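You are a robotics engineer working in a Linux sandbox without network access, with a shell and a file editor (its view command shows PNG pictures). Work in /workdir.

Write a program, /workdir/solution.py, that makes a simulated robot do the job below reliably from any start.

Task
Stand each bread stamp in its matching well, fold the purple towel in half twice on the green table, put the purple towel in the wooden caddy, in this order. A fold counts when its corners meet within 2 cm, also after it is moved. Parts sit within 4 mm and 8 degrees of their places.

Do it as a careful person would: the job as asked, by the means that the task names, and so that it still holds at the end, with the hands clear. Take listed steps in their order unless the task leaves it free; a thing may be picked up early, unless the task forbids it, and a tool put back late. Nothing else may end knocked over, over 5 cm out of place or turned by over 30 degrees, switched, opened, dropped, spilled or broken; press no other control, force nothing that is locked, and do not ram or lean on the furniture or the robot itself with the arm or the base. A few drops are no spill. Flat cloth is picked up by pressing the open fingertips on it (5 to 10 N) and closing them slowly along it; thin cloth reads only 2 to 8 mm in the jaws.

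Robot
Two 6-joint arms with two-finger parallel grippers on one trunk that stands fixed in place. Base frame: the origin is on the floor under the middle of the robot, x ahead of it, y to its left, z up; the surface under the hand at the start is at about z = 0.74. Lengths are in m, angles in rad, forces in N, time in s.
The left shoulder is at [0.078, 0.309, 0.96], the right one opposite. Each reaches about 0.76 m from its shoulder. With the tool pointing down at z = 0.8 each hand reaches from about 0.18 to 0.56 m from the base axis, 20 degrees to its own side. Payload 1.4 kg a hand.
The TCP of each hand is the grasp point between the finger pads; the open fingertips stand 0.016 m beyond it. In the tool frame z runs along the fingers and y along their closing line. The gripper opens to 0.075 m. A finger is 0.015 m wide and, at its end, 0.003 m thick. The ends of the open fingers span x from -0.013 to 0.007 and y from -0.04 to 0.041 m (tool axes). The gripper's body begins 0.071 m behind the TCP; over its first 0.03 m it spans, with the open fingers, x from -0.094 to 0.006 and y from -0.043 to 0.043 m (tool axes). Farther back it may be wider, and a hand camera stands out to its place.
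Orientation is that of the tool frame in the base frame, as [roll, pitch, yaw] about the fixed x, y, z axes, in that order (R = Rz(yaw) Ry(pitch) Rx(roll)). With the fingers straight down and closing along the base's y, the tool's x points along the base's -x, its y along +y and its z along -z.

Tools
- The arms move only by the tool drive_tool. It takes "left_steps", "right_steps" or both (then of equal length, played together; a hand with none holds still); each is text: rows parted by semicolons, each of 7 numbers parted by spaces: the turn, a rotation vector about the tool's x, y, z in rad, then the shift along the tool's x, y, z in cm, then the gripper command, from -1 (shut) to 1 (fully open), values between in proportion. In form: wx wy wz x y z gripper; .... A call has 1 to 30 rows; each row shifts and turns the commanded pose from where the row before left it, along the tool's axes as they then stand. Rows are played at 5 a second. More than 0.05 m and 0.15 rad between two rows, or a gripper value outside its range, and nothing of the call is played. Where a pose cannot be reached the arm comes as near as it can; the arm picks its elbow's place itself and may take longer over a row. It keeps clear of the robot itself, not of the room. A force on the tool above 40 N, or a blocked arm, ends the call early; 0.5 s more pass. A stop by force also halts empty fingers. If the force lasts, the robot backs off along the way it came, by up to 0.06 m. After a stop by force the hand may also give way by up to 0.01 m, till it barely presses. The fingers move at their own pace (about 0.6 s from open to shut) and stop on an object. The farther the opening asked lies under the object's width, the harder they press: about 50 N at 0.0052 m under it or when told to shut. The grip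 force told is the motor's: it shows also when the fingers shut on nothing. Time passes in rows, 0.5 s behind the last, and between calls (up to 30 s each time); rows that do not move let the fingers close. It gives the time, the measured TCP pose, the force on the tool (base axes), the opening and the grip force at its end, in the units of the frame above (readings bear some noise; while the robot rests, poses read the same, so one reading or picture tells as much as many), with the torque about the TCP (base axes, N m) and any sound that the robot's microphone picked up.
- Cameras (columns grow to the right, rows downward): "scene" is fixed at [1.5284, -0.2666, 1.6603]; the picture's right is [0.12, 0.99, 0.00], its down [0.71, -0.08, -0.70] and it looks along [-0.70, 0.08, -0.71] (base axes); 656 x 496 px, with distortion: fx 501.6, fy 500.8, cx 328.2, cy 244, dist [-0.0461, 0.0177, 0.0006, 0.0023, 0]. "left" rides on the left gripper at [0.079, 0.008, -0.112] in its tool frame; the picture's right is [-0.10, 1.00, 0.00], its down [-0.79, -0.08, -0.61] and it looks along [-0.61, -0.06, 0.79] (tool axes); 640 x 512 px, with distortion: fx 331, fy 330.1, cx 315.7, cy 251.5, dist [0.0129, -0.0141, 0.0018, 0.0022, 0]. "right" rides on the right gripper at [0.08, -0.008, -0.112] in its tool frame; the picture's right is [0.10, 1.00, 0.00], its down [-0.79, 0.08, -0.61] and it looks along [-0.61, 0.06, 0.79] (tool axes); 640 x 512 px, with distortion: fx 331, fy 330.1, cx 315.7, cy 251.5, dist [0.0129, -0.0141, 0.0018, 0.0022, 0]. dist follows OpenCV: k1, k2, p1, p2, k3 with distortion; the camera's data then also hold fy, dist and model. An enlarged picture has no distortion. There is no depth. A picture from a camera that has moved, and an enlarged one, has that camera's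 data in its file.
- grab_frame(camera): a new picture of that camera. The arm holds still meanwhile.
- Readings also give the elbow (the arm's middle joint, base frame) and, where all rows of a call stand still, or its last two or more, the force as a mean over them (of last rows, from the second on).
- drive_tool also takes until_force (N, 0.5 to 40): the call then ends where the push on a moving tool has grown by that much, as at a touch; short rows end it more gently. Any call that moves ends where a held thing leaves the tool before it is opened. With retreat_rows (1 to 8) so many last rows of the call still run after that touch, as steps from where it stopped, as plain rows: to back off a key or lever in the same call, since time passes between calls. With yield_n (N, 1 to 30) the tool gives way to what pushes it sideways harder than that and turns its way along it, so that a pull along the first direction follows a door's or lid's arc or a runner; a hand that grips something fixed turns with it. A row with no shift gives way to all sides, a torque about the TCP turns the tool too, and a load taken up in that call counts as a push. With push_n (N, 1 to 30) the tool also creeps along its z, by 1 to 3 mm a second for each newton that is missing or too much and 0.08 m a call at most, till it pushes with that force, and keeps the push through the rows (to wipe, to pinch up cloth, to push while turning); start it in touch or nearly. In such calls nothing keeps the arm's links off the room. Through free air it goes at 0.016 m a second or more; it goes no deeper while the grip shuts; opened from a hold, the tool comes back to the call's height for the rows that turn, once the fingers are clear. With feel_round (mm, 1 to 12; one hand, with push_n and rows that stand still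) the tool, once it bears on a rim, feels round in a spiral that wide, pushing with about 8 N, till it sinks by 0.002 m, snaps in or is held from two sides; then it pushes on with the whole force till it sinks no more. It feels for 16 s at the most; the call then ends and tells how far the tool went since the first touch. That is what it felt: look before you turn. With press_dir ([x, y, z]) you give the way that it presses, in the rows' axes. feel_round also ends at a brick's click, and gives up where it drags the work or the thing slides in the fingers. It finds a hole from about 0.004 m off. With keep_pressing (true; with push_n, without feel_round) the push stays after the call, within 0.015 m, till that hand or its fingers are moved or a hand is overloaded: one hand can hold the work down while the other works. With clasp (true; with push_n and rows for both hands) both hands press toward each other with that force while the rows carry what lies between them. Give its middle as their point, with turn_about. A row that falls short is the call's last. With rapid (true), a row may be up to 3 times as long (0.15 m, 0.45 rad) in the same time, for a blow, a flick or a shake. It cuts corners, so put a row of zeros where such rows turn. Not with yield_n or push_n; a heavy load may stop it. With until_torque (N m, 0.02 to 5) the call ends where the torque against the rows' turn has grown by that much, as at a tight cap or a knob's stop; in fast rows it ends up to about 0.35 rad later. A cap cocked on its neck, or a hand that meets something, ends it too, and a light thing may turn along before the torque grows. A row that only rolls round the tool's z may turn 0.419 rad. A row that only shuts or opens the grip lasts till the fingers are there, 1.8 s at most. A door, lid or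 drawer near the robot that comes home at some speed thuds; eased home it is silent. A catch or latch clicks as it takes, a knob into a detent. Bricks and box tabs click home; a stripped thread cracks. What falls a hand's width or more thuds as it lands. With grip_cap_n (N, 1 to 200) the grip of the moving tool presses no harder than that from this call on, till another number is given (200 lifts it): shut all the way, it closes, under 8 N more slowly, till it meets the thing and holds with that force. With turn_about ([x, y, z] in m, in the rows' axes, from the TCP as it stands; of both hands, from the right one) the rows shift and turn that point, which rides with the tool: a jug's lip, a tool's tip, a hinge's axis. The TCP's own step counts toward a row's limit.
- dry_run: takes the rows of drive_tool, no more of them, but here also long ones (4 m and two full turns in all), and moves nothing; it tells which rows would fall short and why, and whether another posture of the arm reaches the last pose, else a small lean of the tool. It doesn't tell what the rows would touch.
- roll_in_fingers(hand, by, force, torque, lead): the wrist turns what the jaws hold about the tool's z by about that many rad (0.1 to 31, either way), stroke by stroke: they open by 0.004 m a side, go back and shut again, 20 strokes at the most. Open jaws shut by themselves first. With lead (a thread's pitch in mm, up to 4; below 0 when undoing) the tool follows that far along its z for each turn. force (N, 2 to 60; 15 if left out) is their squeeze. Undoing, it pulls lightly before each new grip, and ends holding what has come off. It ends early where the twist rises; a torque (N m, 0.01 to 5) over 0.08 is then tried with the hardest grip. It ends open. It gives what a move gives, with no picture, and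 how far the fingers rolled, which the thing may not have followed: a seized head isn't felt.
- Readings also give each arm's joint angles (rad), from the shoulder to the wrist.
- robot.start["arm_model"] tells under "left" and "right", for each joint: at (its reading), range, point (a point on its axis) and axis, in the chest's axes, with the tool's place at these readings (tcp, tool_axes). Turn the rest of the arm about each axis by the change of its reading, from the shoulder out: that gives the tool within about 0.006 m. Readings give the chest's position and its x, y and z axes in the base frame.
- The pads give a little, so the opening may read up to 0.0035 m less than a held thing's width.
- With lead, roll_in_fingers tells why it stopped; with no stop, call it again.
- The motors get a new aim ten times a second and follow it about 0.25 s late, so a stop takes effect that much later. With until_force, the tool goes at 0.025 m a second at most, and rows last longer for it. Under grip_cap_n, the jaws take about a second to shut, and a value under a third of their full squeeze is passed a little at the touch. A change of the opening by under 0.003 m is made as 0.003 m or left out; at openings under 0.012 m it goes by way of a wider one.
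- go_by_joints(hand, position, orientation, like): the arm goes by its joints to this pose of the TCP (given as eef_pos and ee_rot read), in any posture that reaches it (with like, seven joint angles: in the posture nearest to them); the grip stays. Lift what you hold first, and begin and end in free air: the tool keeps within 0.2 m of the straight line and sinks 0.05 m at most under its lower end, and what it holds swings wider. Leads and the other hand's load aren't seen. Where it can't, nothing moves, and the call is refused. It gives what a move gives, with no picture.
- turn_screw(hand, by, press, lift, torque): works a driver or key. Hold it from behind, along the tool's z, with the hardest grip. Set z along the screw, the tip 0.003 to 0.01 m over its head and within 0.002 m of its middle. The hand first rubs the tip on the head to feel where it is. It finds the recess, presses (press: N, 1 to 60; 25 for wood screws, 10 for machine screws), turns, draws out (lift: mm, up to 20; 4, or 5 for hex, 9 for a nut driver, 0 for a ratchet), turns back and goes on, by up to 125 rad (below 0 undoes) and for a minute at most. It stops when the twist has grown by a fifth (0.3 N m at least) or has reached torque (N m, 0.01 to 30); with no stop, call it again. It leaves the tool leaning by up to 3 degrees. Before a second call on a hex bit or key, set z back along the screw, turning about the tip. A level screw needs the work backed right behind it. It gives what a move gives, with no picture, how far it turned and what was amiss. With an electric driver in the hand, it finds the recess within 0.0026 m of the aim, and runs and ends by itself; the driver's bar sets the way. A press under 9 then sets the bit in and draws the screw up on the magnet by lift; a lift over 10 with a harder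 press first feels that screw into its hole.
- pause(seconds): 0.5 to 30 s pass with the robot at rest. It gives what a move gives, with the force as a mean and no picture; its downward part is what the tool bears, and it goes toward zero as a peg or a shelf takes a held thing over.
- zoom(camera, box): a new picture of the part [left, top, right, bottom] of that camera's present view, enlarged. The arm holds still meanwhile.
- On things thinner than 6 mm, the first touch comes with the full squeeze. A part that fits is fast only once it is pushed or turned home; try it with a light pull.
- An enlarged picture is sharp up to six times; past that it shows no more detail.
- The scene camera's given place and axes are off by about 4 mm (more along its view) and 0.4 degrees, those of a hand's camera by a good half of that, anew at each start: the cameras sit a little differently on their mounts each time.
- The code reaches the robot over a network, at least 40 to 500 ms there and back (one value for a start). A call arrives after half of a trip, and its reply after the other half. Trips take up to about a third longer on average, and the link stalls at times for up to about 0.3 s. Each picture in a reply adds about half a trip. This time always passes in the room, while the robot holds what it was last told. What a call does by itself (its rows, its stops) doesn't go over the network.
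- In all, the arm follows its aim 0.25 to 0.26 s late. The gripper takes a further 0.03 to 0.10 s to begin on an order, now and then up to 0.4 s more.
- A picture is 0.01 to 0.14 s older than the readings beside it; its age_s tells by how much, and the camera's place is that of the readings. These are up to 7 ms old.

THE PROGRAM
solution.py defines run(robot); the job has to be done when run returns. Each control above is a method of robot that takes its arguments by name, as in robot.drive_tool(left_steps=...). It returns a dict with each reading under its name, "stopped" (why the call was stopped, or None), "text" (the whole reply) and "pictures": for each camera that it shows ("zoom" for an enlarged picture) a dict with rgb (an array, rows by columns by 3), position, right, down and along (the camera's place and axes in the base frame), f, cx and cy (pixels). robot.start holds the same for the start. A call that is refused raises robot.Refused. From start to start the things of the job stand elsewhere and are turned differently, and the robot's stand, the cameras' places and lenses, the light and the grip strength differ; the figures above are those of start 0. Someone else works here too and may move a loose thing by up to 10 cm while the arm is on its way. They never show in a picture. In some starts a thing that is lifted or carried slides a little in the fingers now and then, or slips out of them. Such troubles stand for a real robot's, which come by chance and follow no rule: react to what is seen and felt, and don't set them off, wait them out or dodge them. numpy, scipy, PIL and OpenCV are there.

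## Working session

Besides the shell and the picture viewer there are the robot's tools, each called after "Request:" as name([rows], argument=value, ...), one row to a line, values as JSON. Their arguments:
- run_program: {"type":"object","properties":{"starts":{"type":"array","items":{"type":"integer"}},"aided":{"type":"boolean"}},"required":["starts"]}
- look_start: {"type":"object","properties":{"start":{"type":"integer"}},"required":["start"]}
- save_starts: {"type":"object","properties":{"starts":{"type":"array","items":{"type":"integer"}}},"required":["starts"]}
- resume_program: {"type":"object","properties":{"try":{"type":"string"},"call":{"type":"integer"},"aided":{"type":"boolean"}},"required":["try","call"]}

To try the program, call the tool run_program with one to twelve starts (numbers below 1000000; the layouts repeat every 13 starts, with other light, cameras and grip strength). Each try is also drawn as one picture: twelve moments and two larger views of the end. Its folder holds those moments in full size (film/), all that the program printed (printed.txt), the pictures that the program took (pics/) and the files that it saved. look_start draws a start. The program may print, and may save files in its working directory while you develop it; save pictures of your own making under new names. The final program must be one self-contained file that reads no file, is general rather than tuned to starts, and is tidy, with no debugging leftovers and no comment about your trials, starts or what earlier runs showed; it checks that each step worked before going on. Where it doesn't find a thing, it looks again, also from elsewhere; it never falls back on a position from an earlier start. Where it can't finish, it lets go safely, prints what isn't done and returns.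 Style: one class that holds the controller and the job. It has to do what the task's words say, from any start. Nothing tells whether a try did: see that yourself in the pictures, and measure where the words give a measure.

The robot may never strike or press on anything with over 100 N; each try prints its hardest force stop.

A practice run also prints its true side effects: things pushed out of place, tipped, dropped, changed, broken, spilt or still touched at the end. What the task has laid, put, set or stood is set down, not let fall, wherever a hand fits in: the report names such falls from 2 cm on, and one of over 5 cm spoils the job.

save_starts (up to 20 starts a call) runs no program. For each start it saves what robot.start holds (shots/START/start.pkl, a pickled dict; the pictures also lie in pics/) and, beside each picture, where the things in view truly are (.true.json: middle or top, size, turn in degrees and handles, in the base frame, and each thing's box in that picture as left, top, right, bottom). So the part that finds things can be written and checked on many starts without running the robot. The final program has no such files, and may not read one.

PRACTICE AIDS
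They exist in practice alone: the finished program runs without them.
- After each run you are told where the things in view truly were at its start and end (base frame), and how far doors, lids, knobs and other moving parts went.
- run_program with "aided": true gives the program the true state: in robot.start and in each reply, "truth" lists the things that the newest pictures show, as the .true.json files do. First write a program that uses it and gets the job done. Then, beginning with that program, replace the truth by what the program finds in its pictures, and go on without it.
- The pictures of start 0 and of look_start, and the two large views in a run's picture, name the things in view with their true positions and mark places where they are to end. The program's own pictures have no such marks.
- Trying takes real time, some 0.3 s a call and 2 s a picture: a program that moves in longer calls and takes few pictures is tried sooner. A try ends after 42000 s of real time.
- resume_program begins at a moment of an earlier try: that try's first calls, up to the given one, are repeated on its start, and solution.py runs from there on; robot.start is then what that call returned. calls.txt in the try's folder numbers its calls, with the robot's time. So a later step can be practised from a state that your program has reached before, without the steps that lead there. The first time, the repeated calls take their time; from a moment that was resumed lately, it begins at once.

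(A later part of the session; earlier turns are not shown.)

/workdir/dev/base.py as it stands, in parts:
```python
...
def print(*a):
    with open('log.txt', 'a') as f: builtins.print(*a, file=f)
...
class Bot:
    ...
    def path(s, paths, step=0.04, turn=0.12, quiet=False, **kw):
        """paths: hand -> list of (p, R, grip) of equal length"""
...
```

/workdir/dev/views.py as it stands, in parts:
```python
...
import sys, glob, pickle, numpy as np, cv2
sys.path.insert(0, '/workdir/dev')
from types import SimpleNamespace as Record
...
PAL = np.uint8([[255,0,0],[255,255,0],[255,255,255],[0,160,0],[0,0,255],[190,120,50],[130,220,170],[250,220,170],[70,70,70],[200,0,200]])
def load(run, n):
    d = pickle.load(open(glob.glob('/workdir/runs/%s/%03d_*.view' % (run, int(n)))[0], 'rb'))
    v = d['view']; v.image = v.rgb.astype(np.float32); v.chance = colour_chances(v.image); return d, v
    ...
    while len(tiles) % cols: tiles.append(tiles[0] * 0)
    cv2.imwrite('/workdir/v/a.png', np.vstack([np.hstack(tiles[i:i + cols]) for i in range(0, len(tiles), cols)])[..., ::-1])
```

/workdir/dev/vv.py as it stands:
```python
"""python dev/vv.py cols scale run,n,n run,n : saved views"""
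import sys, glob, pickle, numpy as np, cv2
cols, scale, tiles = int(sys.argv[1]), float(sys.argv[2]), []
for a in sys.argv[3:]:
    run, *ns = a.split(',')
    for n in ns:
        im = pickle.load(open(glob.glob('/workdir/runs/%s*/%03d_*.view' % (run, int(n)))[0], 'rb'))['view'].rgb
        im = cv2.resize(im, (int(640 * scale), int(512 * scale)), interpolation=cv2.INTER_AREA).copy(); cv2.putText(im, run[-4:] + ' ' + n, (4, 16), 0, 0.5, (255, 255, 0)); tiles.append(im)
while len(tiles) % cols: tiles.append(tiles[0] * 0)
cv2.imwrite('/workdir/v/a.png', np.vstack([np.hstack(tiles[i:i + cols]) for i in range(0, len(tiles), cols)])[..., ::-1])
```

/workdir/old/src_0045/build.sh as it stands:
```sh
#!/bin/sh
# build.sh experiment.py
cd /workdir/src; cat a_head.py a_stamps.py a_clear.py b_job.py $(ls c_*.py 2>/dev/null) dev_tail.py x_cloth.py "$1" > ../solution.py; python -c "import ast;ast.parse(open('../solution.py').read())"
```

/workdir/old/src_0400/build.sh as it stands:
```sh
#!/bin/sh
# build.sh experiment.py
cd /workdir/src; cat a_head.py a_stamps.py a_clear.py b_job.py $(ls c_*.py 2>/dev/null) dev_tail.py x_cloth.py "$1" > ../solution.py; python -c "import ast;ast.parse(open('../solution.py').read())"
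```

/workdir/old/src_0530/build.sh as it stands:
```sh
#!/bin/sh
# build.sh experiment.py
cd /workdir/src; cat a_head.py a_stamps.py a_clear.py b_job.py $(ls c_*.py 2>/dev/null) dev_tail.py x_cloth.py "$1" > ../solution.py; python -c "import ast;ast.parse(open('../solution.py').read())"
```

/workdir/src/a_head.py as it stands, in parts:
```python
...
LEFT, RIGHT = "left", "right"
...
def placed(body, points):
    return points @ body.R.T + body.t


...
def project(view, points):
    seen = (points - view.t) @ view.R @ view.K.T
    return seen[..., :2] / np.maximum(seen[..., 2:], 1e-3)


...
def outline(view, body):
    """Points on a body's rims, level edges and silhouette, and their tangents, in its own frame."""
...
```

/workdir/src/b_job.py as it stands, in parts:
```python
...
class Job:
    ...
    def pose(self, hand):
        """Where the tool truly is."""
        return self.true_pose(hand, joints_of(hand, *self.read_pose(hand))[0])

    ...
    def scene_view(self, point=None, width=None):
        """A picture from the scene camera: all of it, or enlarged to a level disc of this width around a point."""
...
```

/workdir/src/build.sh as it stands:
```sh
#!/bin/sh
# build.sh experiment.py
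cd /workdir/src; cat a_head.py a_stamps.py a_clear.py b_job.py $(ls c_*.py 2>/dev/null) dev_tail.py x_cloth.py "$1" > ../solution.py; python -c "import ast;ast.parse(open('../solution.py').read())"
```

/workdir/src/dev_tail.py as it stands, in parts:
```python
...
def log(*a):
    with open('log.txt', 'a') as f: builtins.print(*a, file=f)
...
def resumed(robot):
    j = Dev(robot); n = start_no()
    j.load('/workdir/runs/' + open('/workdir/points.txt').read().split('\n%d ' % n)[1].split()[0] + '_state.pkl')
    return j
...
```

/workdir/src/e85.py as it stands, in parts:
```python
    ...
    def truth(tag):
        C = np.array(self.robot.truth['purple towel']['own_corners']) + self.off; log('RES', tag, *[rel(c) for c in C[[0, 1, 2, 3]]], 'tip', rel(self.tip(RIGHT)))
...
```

View /workdir/runs/157_start1001/film.png

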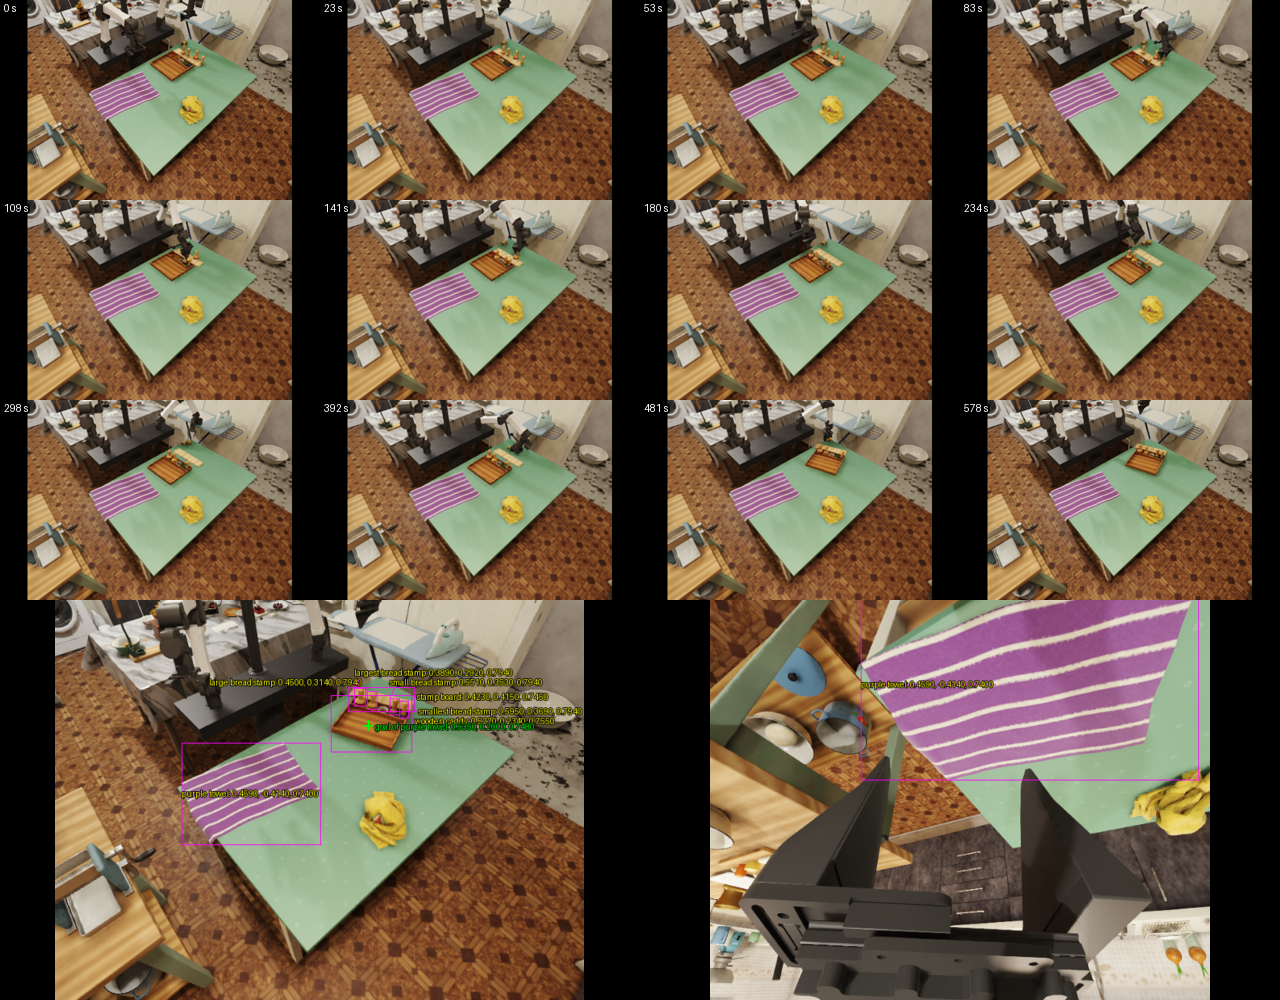

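```bash
cd /workdir && cat > dev/stv.py <<'EOF'
"""python dev/stv.py cols scale run,n[:m] ... : views with the outlines of the stamps as known at that view (or at view m)"""
import sys; sys.path.insert(0, '/workdir/dev')
from views import *
cols, scale = int(sys.argv[1]), float(sys.argv[2]); tiles = []
for a in sys.argv[3:]:
    run, *ns = a.split(',')
    for n in ns:
        n, m = (n.split(':') + [n])[:2]
        d, v = load(run, n); e = load(run, m)[0]; im = cv2.resize(v.rgb, None, fx=scale, fy=scale, interpolation=cv2.INTER_CUBIC if scale > 1 else cv2.INTER_AREA)
        for k, s in e['stamps'].items():
            for p in project(v, placed(s, outline(v, s)[0])) * scale: cv2.circle(im, (int(p[0]), int(p[1])), 0, PAL[k].tolist(), -1)
            if a.count(':'): print(n, k, placed(s, 0.046 * Z).round(3), s.R[:, 2].round(2))
        im = cv2.resize(im, (int(640 * scale), int(512 * scale))); cv2.putText(im, n, (4, 16), 0, 0.5, (255, 255, 0)); tiles.append(im)
while len(tiles) % cols: tiles.append(tiles[0] * 0)
cv2.imwrite('/workdir/v/a.png', np.vstack([np.hstack(tiles[i:i + cols]) for i in range(0, len(tiles), cols)])[..., ::-1])
EOF
python dev/stv.py 2 1 157_start1001,22:28,24:28,26:28,95 | grep "^22"
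```

```text
22 0 [0.561 0.331 0.796] [-0.  0.  1.]
22 4 [0.489 0.298 0.796] [-0. -0.  1.]
22 3 [0.649 0.312 0.796] [-0.  0.  1.]
22 1 [0.428 0.298 0.796] [-0.  0.  1.]
22 2 [0.521 0.163 0.76 ] [ 0.64 -0.72 -0.26]
```

View /workdir/v/a.png

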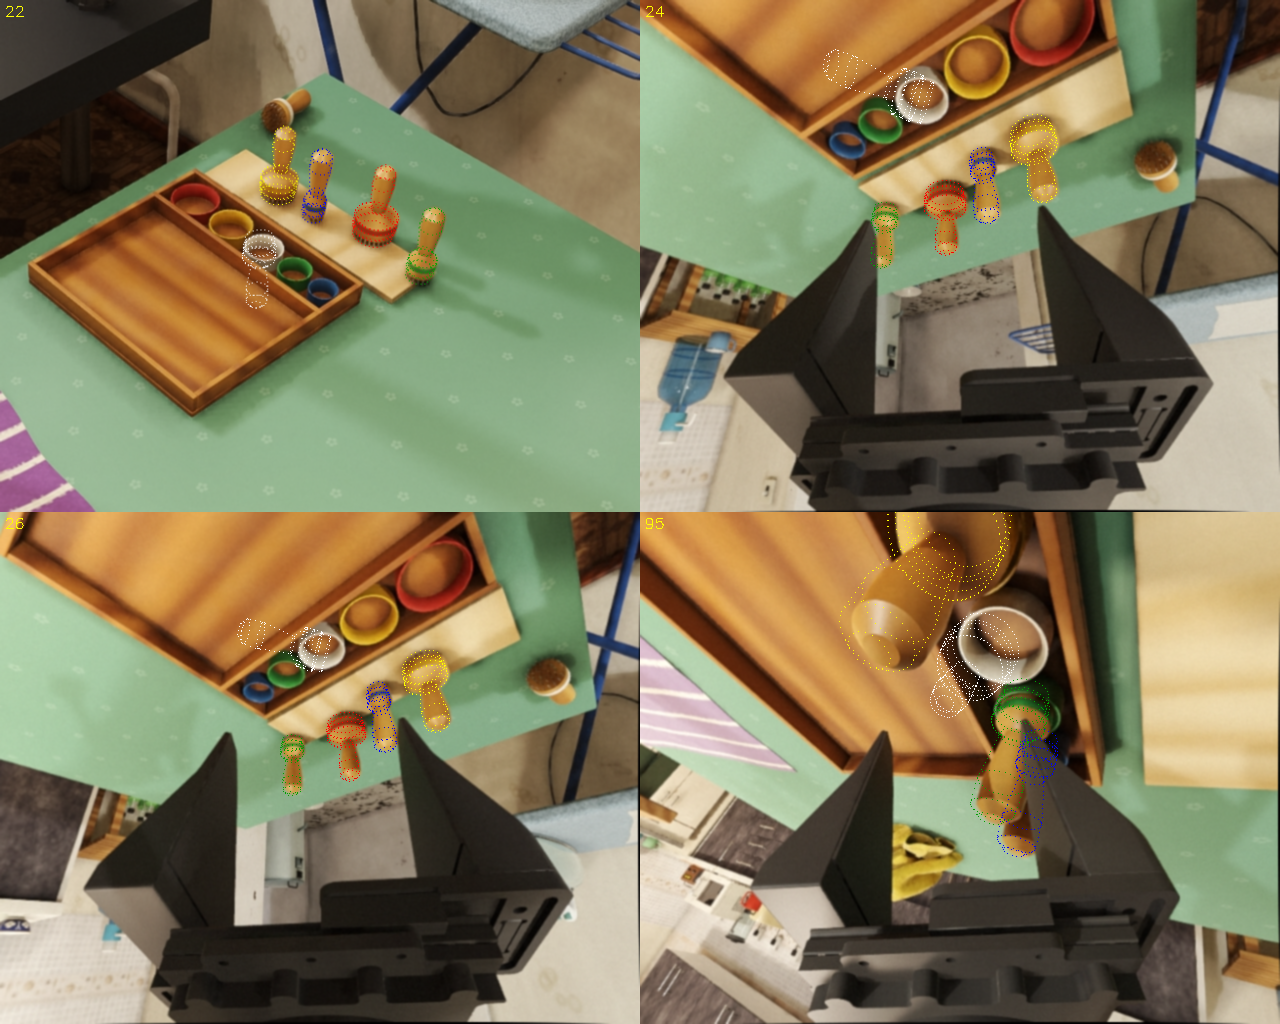

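```bash
cd /workdir && f() { grep -v "routes\|note.* caddy \|note.* over" runs/$1/log.txt | sed 's/  */ /g; s/ note //' | cut -c1-150; }; f 157_start1003 | grep "TAKE\|PRINT\|kind 1\|left\|=====" | head -40; f 157_start1003 | sed -n '/TAKE #[0-9]* 1 /,/PRINT/p' | tail -12
```

```text
===== calibrate 0 t 0.0 real 0
===== stand_stamps 21 t 39.2 real 146
#24 kind 1 score 1.0439 seated 0.0467 off [-0.0001 -0.0013 -0.0006]
TAKE #26 4 cost 0.03 0.066 az 85 tilt 22
#40 left 0.8977 count 79 values [-0.0008 -0.0004 -0.0006 0.0156 -0.023 -0. ] well [ 0.0004 0.0004 -0.0006]
TAKE #40 3 cost 0.15 0.066 az -11 tilt 31
#56 left 0.9103 count 71 values [-0.002 -0.0014 0.001 0.0149 -0.0264 -0. ] well [-0.0007 -0.0006 0.001 ]
TAKE #56 2 cost 0.01 0.066 az 42 tilt 19
#70 left 0.7742 count 72 values [-0.0017 -0.0001 0.0004 -0.0006 -0.0214 -0.0002] well [-0.0007 -0.0002 0.0004]
TAKE #70 0 cost 0.03 0.066 az -21 tilt 21
#84 left 0.8403 count 100 values [ 0.0002 0.0009 0.0002 -0.0195 0.0003 0.0006] well [ 0.0002 -0.0001 0.0002]
TAKE #84 1 cost 0.31 0.066 az 94 tilt 19
#97 left 0.95 count 114 values [-0.0003 -0.0015 0.0009 0.0209 0.0095 -0.0195] well [-0.0066 0.2068 0.0214]
TAKE #97 1 cost 1.12 0.066 az -57 tilt 40
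#113 left 0.2989 count 26 values [-0.0006 0.0001 0. 0.0191 0.0192 -0. ] well [-0.0016 0.001 0. ]
PRINT Looking again: the large stamp did not stay as it was set.
#117 kind 1 score 0.1661 seated 0.1656 off [ 0.0003 -0.0065 0.0005]
===== fold_lengthwise 118 t 198.8 real 753
===== fold_across 144 t 248.0 real 1138
===== stow_towel 171 t 293.4 real 1435
===== stand_stamps 209 t 377.5 real 2046
#212 kind 1 score 0.2036 seated 0.1655 off [ 0.0008 -0.0044 -0.004 ]
PRINT Done.
TAKE #84 1 cost 0.31 0.066 az 94 tilt 19
#87 seen 0.9426 count 115 shift [0.0004 0.0014 0.0026] way [-0.073 0.9834 -0.1659]
#97 left 0.95 count 114 values [-0.0003 -0.0015 0.0009 0.0209 0.0095 -0.0195] well [-0.0066 0.2068 0.0214]
TAKE #97 1 cost 1.12 0.066 az -57 tilt 40
#100 seen 0.7264 count 77 shift [-0.0016 -0.0017 -0.0002] way [-0.5345 0.8268 -0.1751]
#106 held 0.4852 first 0.3333 count 12
#108 held 0.5 first 0.5 count 29
#108 fix [ 0. 0.0034 -0.0119] spin [ 0.0172 -0.0048 0.0078]
#113 left 0.2989 count 26 values [-0.0006 0.0001 0. 0.0191 0.0192 -0. ] well [-0.0016 0.001 0. ]
PRINT Looking again: the large stamp did not stay as it was set.
```

```bash
cd /workdir && python dev/stv.py 3 0.66 157_start1003,100,106,108,113,115,117; sed -n '100,115p' runs/157_start1003/calls.txt | paste - - - -; grep -n "#10[6-9]\|#11[0-3]" runs/157_start1003/log.txt | sed 's/  */ /g' | cut -c1-140
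```

```text
100 164.8 s grab_frame	101 166.6 s drive_tool	102 168.4 s drive_tool	103 169.2 s drive_tool
104 170.6 s drive_tool	105 171.7 s drive_tool	106 171.8 s grab_frame	107 177.8 s drive_tool
108 177.9 s grab_frame	109 180.1 s drive_tool	110 181.6 s drive_tool	111 183.2 s drive_tool
112 185.0 s drive_tool	113 185.1 s grab_frame	114 187.1 s drive_tool	115 187.2 s zoom
67: note #106 held 0.4852 first 0.3333 count 12
68: note #106 routes 5 lack -0.006
69: note #108 held 0.5 first 0.5 count 29
70: note #108 caddy 0.7173 count 576 values [-0.003 0.0019 -0.0066 0.0016 0.0012 -0.0008]
71: note #108 fix [ 0. 0.0034 -0.0119] spin [ 0.0172 -0.0048 0.0078]
72: note #111 over [0. 0.0025 0.0058]
73: note #113 caddy 0.5809 count 524 values [-0.0047 0.0027 -0.007 0.0014 0.0017 -0.0017]
74: note #113 left 0.2989 count 26 values [-0.0006 0.0001 0. 0.0191 0.0192 -0. ] well [-0.0016 0.001 0. ]
```

View /workdir/v/a.png

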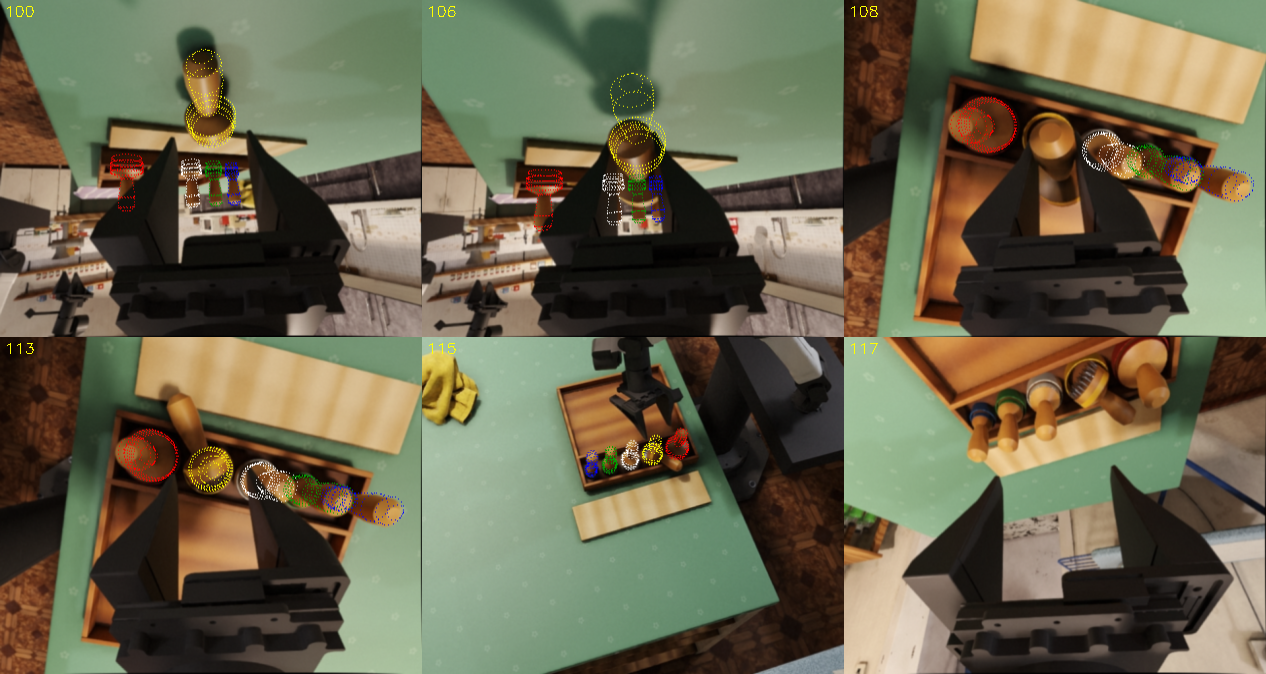

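```bash
cd /workdir && f() { grep -v "routes\|note.* caddy \|note.* over" runs/$1/log.txt | sed 's/  */ /g; s/ note //; s/ 0\. \]/]/g' | cut -c1-150; }; f 157_start1003 | sed -n '/fold_lengthwise/,$p' | grep "up \[\|length\|bite\|miss \[\|w \[\|TEXT\|====" ; echo; f 157_start1013 | grep -v "kind [0124]\|caddy_share\|fix\|lack\|slide\|rough\|misses" | sed -n '/TAKE #[0-9]* 3 /,$p' | awk '/^TAKE/{p=($3==3)} /=====/{p=1} p' | head -70
```

```text
===== fold_lengthwise 118 t 198.8 real 753
#131 w [0.0022] grip [32.9 37.1]
#133 up [-0.0875 -0.0372 0.03 0.082 ] w 0.0022 lean 0.1561 room 0.1428
#138 w [0.0016] grip [33.1]
#140 up [-0.0882 -0.0385 0.0005 0.0293 0.0638 0.111 ] w 0.0016 lean 0.0102 room 0.8497
#141 w [0.0022 0.0014] grip [32.7 33.4]
===== fold_across 144 t 248.0 real 1138
#147 length 0.465 breadth 0.1551 angle 0.0154 short 0.1061 aside -0.0146
#156 length 0.465 breadth 0.1542 angle -0.0023 short 0.0004 aside -0.0008
#167 bite 0.0171 aside 0.074 tail [ 0.2898 -0.0967 0.74 ] drawn 0.005 w 0.0019
#168 miss [ 0.0018 -0.0006 0.0186] w 0.0019
===== stow_towel 171 t 293.4 real 1435
#172 length 0.2692 breadth 0.1673 miss [-0.0462 -0.162] angle 1.6893
#178 length 0.2603 breadth 0.1799 miss [-0.0008 -0.0144] angle 0.0767
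#181 length 0.2601 breadth 0.1799 angle 0.0768 short 0.0313 aside 0.0044
#191 length 0.2527 breadth 0.1784 angle -0.0627 short 0.0011 aside 0.0103
#203 length 0.2561 breadth 0.1734 miss [0.0091 0.0026] angle 0.1129 jut [0.0081 0.0071]
#209 length 0.2524 breadth 0.1729 miss [0.0048 0.0023] angle 0.0272 jut [-0.0047 -0.0039]
===== stand_stamps 209 t 377.5 real 2046

TAKE #85 3 cost 1.87 0.066 az 58 tilt 49
#87 seen 0.9273 count 102 shift [-0.0011 -0.0007 0.0014] way [ 0.2099 0.9747 -0.0766]
#96 left 0.5897 count 46 values [-0.002 -0.0009 -0.0013 0.0114 -0.0164 -0.2599] well [-0.13 0.2627 0.0111]
TAKE #96 3 cost 0.67 0.066 az 112 tilt -26
#98 seen 0.7769 count 101 shift [-0.0036 -0.0002 0.0004] way [-0.3822 0.921 -0.075 ]
 TEXT 100 the left forearm leant on something, up to 7 N
 TEXT 101 the left forearm leant on something, up to 12 N
 TEXT 102 the left forearm leant on something, up to 12 N
 TEXT 103 the left forearm leant on something, up to 15 N
 TEXT 104 the left forearm leant on something, up to 9 N
PRINT Looking again: the fingers missed the small stamp.
 TEXT 105 the left forearm leant on something, up to 7 N
#108 kind 3 score 0.7528 seated 0.0565 off [-0.007 0.0023 0.0025]
TAKE #108 3 cost 1.72 0.066 az 111 tilt -23
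#110 seen 0.7907 count 102 shift [-0.0028 0.0027 0.0013] way [-0.3569 0.931 -0.076 ]
 TEXT 113 the left forearm leant on something, up to 10 N
 TEXT 114 the left forearm leant on something, up to 9 N
 TEXT 115 the left forearm leant on something, up to 5 N
#116 held 0.6235 first 0.6235 count 106
 TEXT 117 stopped in row 6 (left hand): the held thing left the tool; the commanded pose is now the measured one
PRINT Looking again: a hand was stopped: stopped in row 6 (left hand): the held thing left the tool; the commanded pose is now the measured one.
#121 kind 3 score 1.474 seated 0.0455 off [-0.0079 0.003 0.0021]
TAKE #121 3 cost 0.44 0.066 az 98 tilt 43
#123 seen 0.869 count 73 shift [-0.0007 0.0026 0.0007] way [ 0.151 -0.9865 -0.0639]
#128 held 0.4079 first 0.4079 count 31
#130 held 0.4648 first 0.4648 count 33
#137 held 0.589 first 0.358 count 31
#144 left 0.3433 count 23 values [-0.0003 -0.0001 0.0001 0.04 0.0099 -0.0001] well [-0.0008 0.0019 0.0002]
PRINT Looking again: the small stamp did not stay as it was set.
#148 kind 3 score 0.0133 seated 0.1571 off [ 0.0047 -0.0026 -0.0012]
===== fold_lengthwise 149 t 254.0 real 948
#150 lean 3.1416
#156 lean 0.34
#158 across 0.0041 along -0.0109 stripes [-0.1062 0.0503 0.102 ]
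#159 across -0.0074 along 0.0007 stripes [-0.1032 -0.053 -0.0025 0.046 0.0945]
 [-0.0016 -0.0008]]
#162 w [0.0019] grip [40.3 38.5]
 TEXT 163 stopped in row 3 (right hand): the held thing left the tool; the commanded pose is now the measured one
PRINT Stopped: a hand was stopped: stopped in row 3 (right hand): the held thing left the tool; the commanded pose is now the measured one.
#167 lean 0.24
#169 across 0.0081 along 0.0049 stripes [-0.1095 -0.0562 0.0468 0.1048]
#170 across -0.0063 along -0.0114 stripes [-0.0975 -0.0477 0.0013 0.048 0.097 ]
 [-0.0022 -0.0009]]
#173 w [0.0019] grip [46.2 38.7]
#175 up [-0.0942 -0.0337 0.0205 0.0588 0.104 ] w 0.0019 lean 0.2274 room 0.1461
#177 across -0.0107 along -0.0156 stripes [-0.1015 -0.052 -0.0042 0.0473 0.0935]
#180 w [0.] grip [14.]
#183 across -0.0186 along -0.001 stripes [-0.0865 -0.0112 0.0855 0.1318]
#186 w [0.0015] grip [49.8]
#188 up [-0.1175 -0.068 -0.019 0.012 0.0523 0.0873] w 0.0015 lean 0.0225 room 0.6395
#190 across -0.0104 along 0.0003 stripes [-0.1228 -0.074 -0.0025 0.048 0.0945]
#193 w [0.0019] grip [49.8]
#195 w [0.0019 0.0019] grip [45.5 50.7]
===== fold_across 198 t 358.9 real 1812
#201 length 0.465 breadth 0.1591 angle 0.0451 short 0.0956 aside -0.0124
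#210 length 0.465 breadth 0.1622 angle -0.0145 short 0.0025 aside 0.0024
0.3900000000000001 #216 r t 387.1 [ 0.3542 -0.5632 0.7467] err [1. 1.7 1. ] [-0.5 0.1 0.1] dq [ 6. -14. 20. -17. 5. 9.] F [-1.0, 1.4, 0.0] w 0.0722 0.
#221 bite 0.015 aside 0.0732 tail [ 0.2808 -0.1441 0.74 ] drawn 0.0011 w 0.0026
#222 miss [ 0.0001 -0.0005 0.0208] w 0.0026
===== stow_towel 225 t 403.0 real 2104
#226 length 0.2292 breadth 0.1771 miss [-0.0422 -0.1413] angle 1.6674
#232 length 0.2349 breadth 0.1758 miss [-0.0111 -0.0078] angle -0.0825
#235 length 0.235 breadth 0.1759 angle -0.0797 short 0.0351 aside 0.0172
#245 length 0.2352 breadth 0.1749 angle -0.0319 short 0.0034 aside 0.0059
0.27 #248 l t 448.2 [ 0.2885 -0.148 0.7449] err [-2.1 -1.2 -0.1] [-0.2 0.4 -0. ] dq [ 3. -0. -3. 4. -5. 6.] F [-0.8, 1.2, 1.0] w 0.0718 0.5
#257 length 0.2348 breadth 0.1695 miss [-0.0097 0.0028] angle 0.118 jut [-0.0017 0.0048]
===== stand_stamps 257 t 470.6 real 2600
#260 kind 3 score 0.0547 seated 0.1085 off [0.0038 0.0004 0.0008]
#262 kind 3 score 0.6883 seated 0.1103 off [0.0038 0.0002 0.0012]
TAKE #262 3 cost 0.46 0.066 az 94 tilt -35
```

```bash
cd /workdir && echo "1013 157_start1013/103" >> points.txt && cat > src/e89.py <<'EOF'
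def run(robot):
    j = resumed(robot); p, A = j.pose(LEFT)
    log('RES', p, A[:, 2], j.reading['left_joint angles'], j.reading['left_elbow'])
    j.scene_view(p + 0.1 * Z, 0.6); j.scene_view()
    log('RES', {k: (t.get('centre'), t.get('size')) for k, t in j.robot.truth.items() if 'stamp' not in k})
EOF
sh src/build.sh e89.py
```

```text
(no output)
```

Request:
resume_program(try="157_start1013", call=103, aided=true)

```text
start 1013: the program ran to its end; ended at 172 s after 2 calls; force stops 0; side effects: ironing board is still touched; picture: runs/158_start1013/film.png
truly, at the start (base frame, m): wooden caddy middle [0.47, 0.14, 0.755], turned 90.0 degrees; smallest bread stamp middle [0.495, 0.346, 0.796], turned 87.0 degrees; small bread stamp middle [0.657, 0.445, 0.755], turned -15.0 degrees; medium bread stamp middle [0.348, 0.49, 0.757], turned 4.0 degrees; large bread stamp middle [0.435, 0.384, 0.796], turned 110.0 degrees; largest bread stamp middle [0.57, 0.37, 0.796], turned 2.0 degrees; purple towel middle [0.466, -0.408, 0.737], its own corners [[0.58, -0.149, 0.741], [0.269, -0.211, 0.742], [0.357, -0.593, 0.663], [0.666, -0.597, 0.728]], 94% lying open; green table top [0.67, 0.02, 0.74], turned 90.0 degrees; wooden caddy top [0.47, 0.104, 0.748], turned 90.0 degrees; stamp board middle [0.498, 0.346, 0.745], turned 87.0 degrees
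truly, at the end (base frame, m): wooden caddy middle [0.47, 0.14, 0.755], turned 90.0 degrees; smallest bread stamp middle [0.587, 0.241, 0.794], turned 77.0 degrees; small bread stamp middle [0.391, 0.543, 0.755], turned 20.0 degrees; medium bread stamp middle [0.488, 0.241, 0.794], turned 136.0 degrees; large bread stamp middle [0.431, 0.24, 0.794], turned 70.0 degrees; largest bread stamp middle [0.366, 0.241, 0.794], turned 32.0 degrees; purple towel middle [0.466, -0.408, 0.737], its own corners [[0.58, -0.149, 0.741], [0.269, -0.211, 0.742], [0.357, -0.593, 0.663], [0.666, -0.597, 0.728]], 94% lying open; green table top [0.67, 0.02, 0.74], turned 90.0 degrees; wooden caddy top [0.47, 0.104, 0.748], turned 90.0 degrees; stamp board middle [0.498, 0.346, 0.745], turned 87.0 degrees; iron middle [0.43, 0.9, 0.935], turned 90.0 degrees; iron heat dial middle [0.43, 0.915, 0.938], turned to 0.0 degrees (shut 0.0, open 270.0); ironing board middle [0.171, 0.9, 0.429], turned -180.0 degrees; creased white napkin middle [0.129, 0.901, 0.86], its own corners [[0.283, 0.763, 0.86], [0.286, 1.025, 0.86], [-0.017, 1.032, 0.86], [-0.02, 0.77, 0.86]], 100% lying open
truly, parts that move: iron heat dial turns from 0 (shut) to 270 (open) degrees: 0 at the start, 0 to 0 on the way, 0 at the end
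```

```bash
cd /workdir && grep RES runs/158*/log.txt | cut -c1-700; python dev/vv.py 2 1 158_start1013,1,2
```

```text
RES [0.3861 0.5684 0.775 ] [ 0.1824 -0.3895 -0.9028] [-0.915, 1.054, 0.0, 1.216, 1.093, 1.194, 0.97] [0.212, 0.4979, 1.0899]
RES {'wooden caddy': ([0.47, 0.14, 0.755], [0.28, 0.29, 0.03]), 'purple towel': ([0.466, -0.408, 0.737], None), 'green table_top': (None, [1.18, 0.78]), 'wooden caddy_top': (None, [0.192, 0.276]), 'iron': ([0.43, 0.9, 0.935], [0.28, 0.115, 0.151]), 'iron heat dial': ([0.43, 0.915, 0.938], None), 'ironing board': ([0.171, 0.9, 0.429], [1.001, 0.34, 0.861]), 'creased white napkin': ([0.129, 0.901, 0.86], None)}
```

View /workdir/v/a.png

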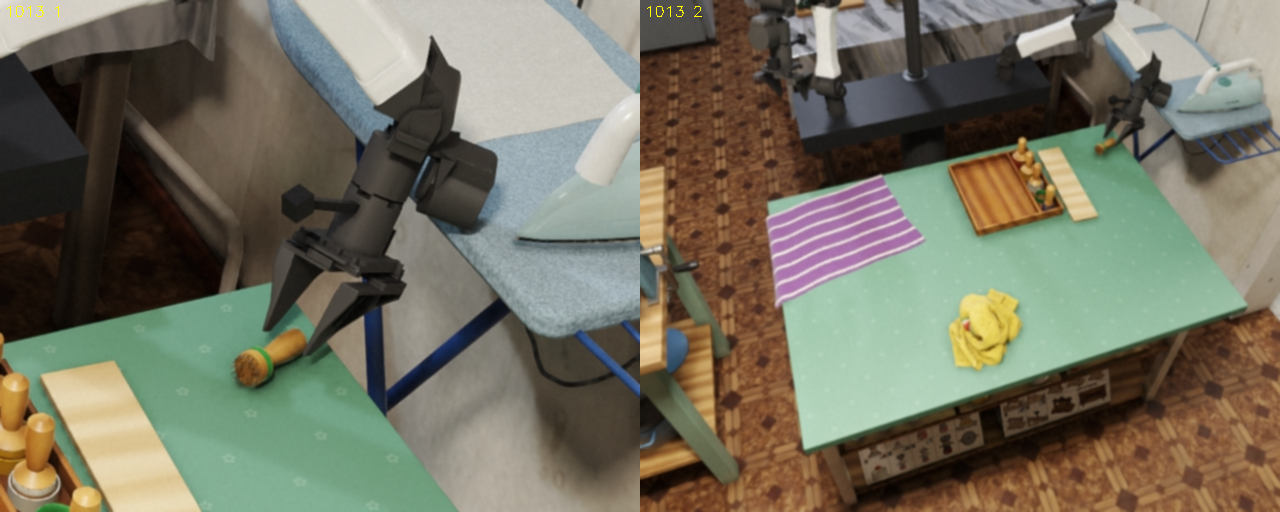

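```bash
cd /workdir && for d in runs/*; do s=$(grep -h "note.* seated" $d/log.txt 2>/dev/null | tail -n +6 | awk '{printf "%s:%s:%.2f/%.2f ", $2,$4,$8,$6}'); [ -n "$s" ] && echo "$(basename $d) $s" | cut -c1-330; done | grep -v "157_start1001" | tail -22; ls runs/*/*.view | wc -l; ls shots | wc -l
```

```text
073_start5 #86:0:0.18/0.01 #86:4:1.05/0.01 #86:3:0.04/1.20 #86:2:0.62/0.09 #86:1:0.72/0.04 #94:0:0.17/0.01 #94:4:1.05/0.01 #94:3:0.07/1.36 #94:2:0.61/0.12 #94:1:0.73/0.06 #101:0:0.17/0.01 #101:4:0.97/0.01 #101:3:0.05/1.21 #101:2:0.67/0.15 #101:1:0.62/0.07 #108:0:0.20/0.01 #108:4:1.01/0.01 #108:3:0.04/1.29 #108:2:0.66/0.15 #108:1
074_start5 #12:0:0.18/0.02 #12:4:1.04/0.01 #12:3:0.06/1.04 #12:2:0.65/0.09 #12:1:0.65/0.06 #18:0:0.17/0.02 #18:4:0.98/0.01 #18:3:0.04/1.01 #18:2:0.71/0.08 #18:1:0.66/0.08 #24:0:0.19/0.02 #24:4:1.01/0.01 #24:3:0.06/1.10 #24:2:0.60/0.11 #24:1:0.66/0.04 
075_start5 #19:0:0.17/0.01 #19:4:1.03/0.02 #19:3:0.05/0.72 #19:2:0.71/0.15 #19:1:0.71/0.07 #64:0:0.02/0.00 #64:4:0.93/0.01 #64:3:0.71/0.07 #64:2:0.55/0.09 #64:1:0.58/0.05 #66:0:0.06/0.55 #84:0:0.22/0.00 #84:4:0.94/0.01 #84:3:0.62/0.10 #84:2:0.70/0.08 #84:1:0.55/0.08 
116_start13 #99:0:0.47/0.00 #99:4:0.95/0.03 #99:3:0.56/0.08 #99:2:0.80/0.18 #99:1:0.76/0.05 #197:0:0.46/0.02 #197:4:1.01/0.02 #197:3:0.59/0.06 #197:2:0.83/0.07 #197:1:0.65/0.09 
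117_start1004 #102:0:0.66/0.01 #102:4:1.16/0.01 #102:3:1.15/0.07 #102:2:1.16/0.04 #102:1:1.02/0.11 #186:0:0.58/0.01 #186:4:1.24/0.03 #186:3:1.15/0.06 #186:2:1.16/0.08 #186:1:0.93/0.04 
135_start1003 #118:0:0.64/0.02 #118:4:0.70/0.01 #118:3:1.12/0.06 #118:2:1.10/0.11 #118:1:0.04/0.51 #136:0:0.59/0.03 #136:4:0.70/0.01 #136:3:1.12/0.04 #136:2:1.18/0.09 #136:1:0.04/0.53 #142:0:0.69/0.02 #142:4:0.72/0.01 #142:3:1.04/0.05 #142:2:1.25/0.09 #142:1:0.02/0.57 #151:0:0.71/0.03 #151:4:0.73/0.01 #151:3:1.03/0.04 #151:2:1.2
135_start1005 #99:0:0.83/0.01 #99:4:1.15/0.08 #99:3:0.96/0.11 #99:2:0.99/0.06 #99:1:0.93/0.05 
135_start1006 #137:0:0.89/0.03 #137:4:1.10/0.01 #137:3:0.96/0.05 #137:2:1.45/0.12 #137:1:1.25/0.07 
135_start1007 #113:0:0.86/0.05 #113:4:1.54/0.11 #113:3:0.06/0.73 #113:2:1.13/0.16 #113:1:1.17/0.05 #131:0:0.90/0.02 #131:4:1.17/0.02 #131:3:1.46/0.06 #131:2:0.87/0.13 #131:1:1.36/0.10 #218:0:0.93/0.03 #218:4:1.24/0.01 #218:3:1.51/0.06 #218:2:1.23/0.08 #218:1:1.20/0.04 
157_start1003 #26:3:0.05/0.60 #117:0:0.76/0.04 #117:4:0.78/0.02 #117:3:0.48/0.06 #117:2:0.89/0.08 #117:1:0.17/0.17 #212:0:0.52/0.04 #212:4:0.71/0.01 #212:3:0.45/0.04 #212:2:0.81/0.09 #212:1:0.17/0.20 
157_start1005 #102:0:0.90/0.02 #102:4:1.08/0.10 #102:3:0.74/0.04 #102:2:0.90/0.08 #102:1:0.71/0.26 #184:0:0.94/0.02 #184:4:1.08/0.11 #184:3:0.77/0.04 #184:2:0.82/0.06 #184:1:0.72/0.20 
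157_start1006 #151:0:0.80/0.03 #151:4:1.18/0.02 #151:3:0.75/0.04 #151:2:1.30/0.07 #151:1:0.89/0.08 #233:0:0.94/0.02 #233:4:1.23/0.02 #233:3:1.29/0.04 #233:2:1.37/0.06 #233:1:0.99/0.06 
157_start1012 #26:4:0.03/0.63 #128:0:0.76/0.01 #128:4:0.95/0.02 #128:3:0.71/0.03 #128:2:0.74/0.09 #128:1:0.78/0.33 #211:0:0.91/0.05 #211:4:0.98/0.09 #211:3:0.70/0.02 #211:2:0.66/0.14 #211:1:0.66/0.33 
157_start1013 #108:0:0.42/0.02 #108:4:1.23/0.04 #108:3:0.06/0.75 #108:2:0.75/0.09 #108:1:0.69/0.07 #121:0:0.42/0.00 #121:4:1.21/0.05 #121:3:0.05/1.47 #121:2:0.77/0.03 #121:1:0.67/0.09 #148:0:0.43/0.02 #148:4:1.06/0.07 #148:3:0.16/0.01 #148:2:0.82/0.05 #148:1:0.77/0.06 #260:0:0.37/0.02 #260:4:0.89/0.03 #260:3:0.11/0.05 #260:2:0.8
2234
40
```

```bash
cd /workdir; ls; wc -l src/a_head.py src/a_stamps.py src/a_clear.py src/b_job.py src/c_a_stamps.py src/c_b_stamps.py src/c_towel.py src/dev_tail.py src/e90.py; ls runs | tail -20; nproc; free -g
```

```text
dev
log.txt
old
pics
points.txt
runs
shots
solution.py
src
start0
trials.txt
v
   549 src/a_head.py
    97 src/a_stamps.py
    47 src/a_clear.py
   226 src/b_job.py
   106 src/c_a_stamps.py
   244 src/c_b_stamps.py
   427 src/c_towel.py
   136 src/dev_tail.py
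    20 src/e90.py
  1852 total
149_start1005
150_start1005
151_start1005
152_start1005
153_start1001
154_start1001
155_start1001
156_start1001
156_start1003
156_start1005
156_start1006
156_start1012
156_start1013
157_start1001
157_start1003
157_start1005
157_start1006
157_start1012
157_start1013
158_start1013
2
               total        used        free      shared  buff/cache   available
Mem:               3           0           3           0           0           3
Swap:              0           0           0
```

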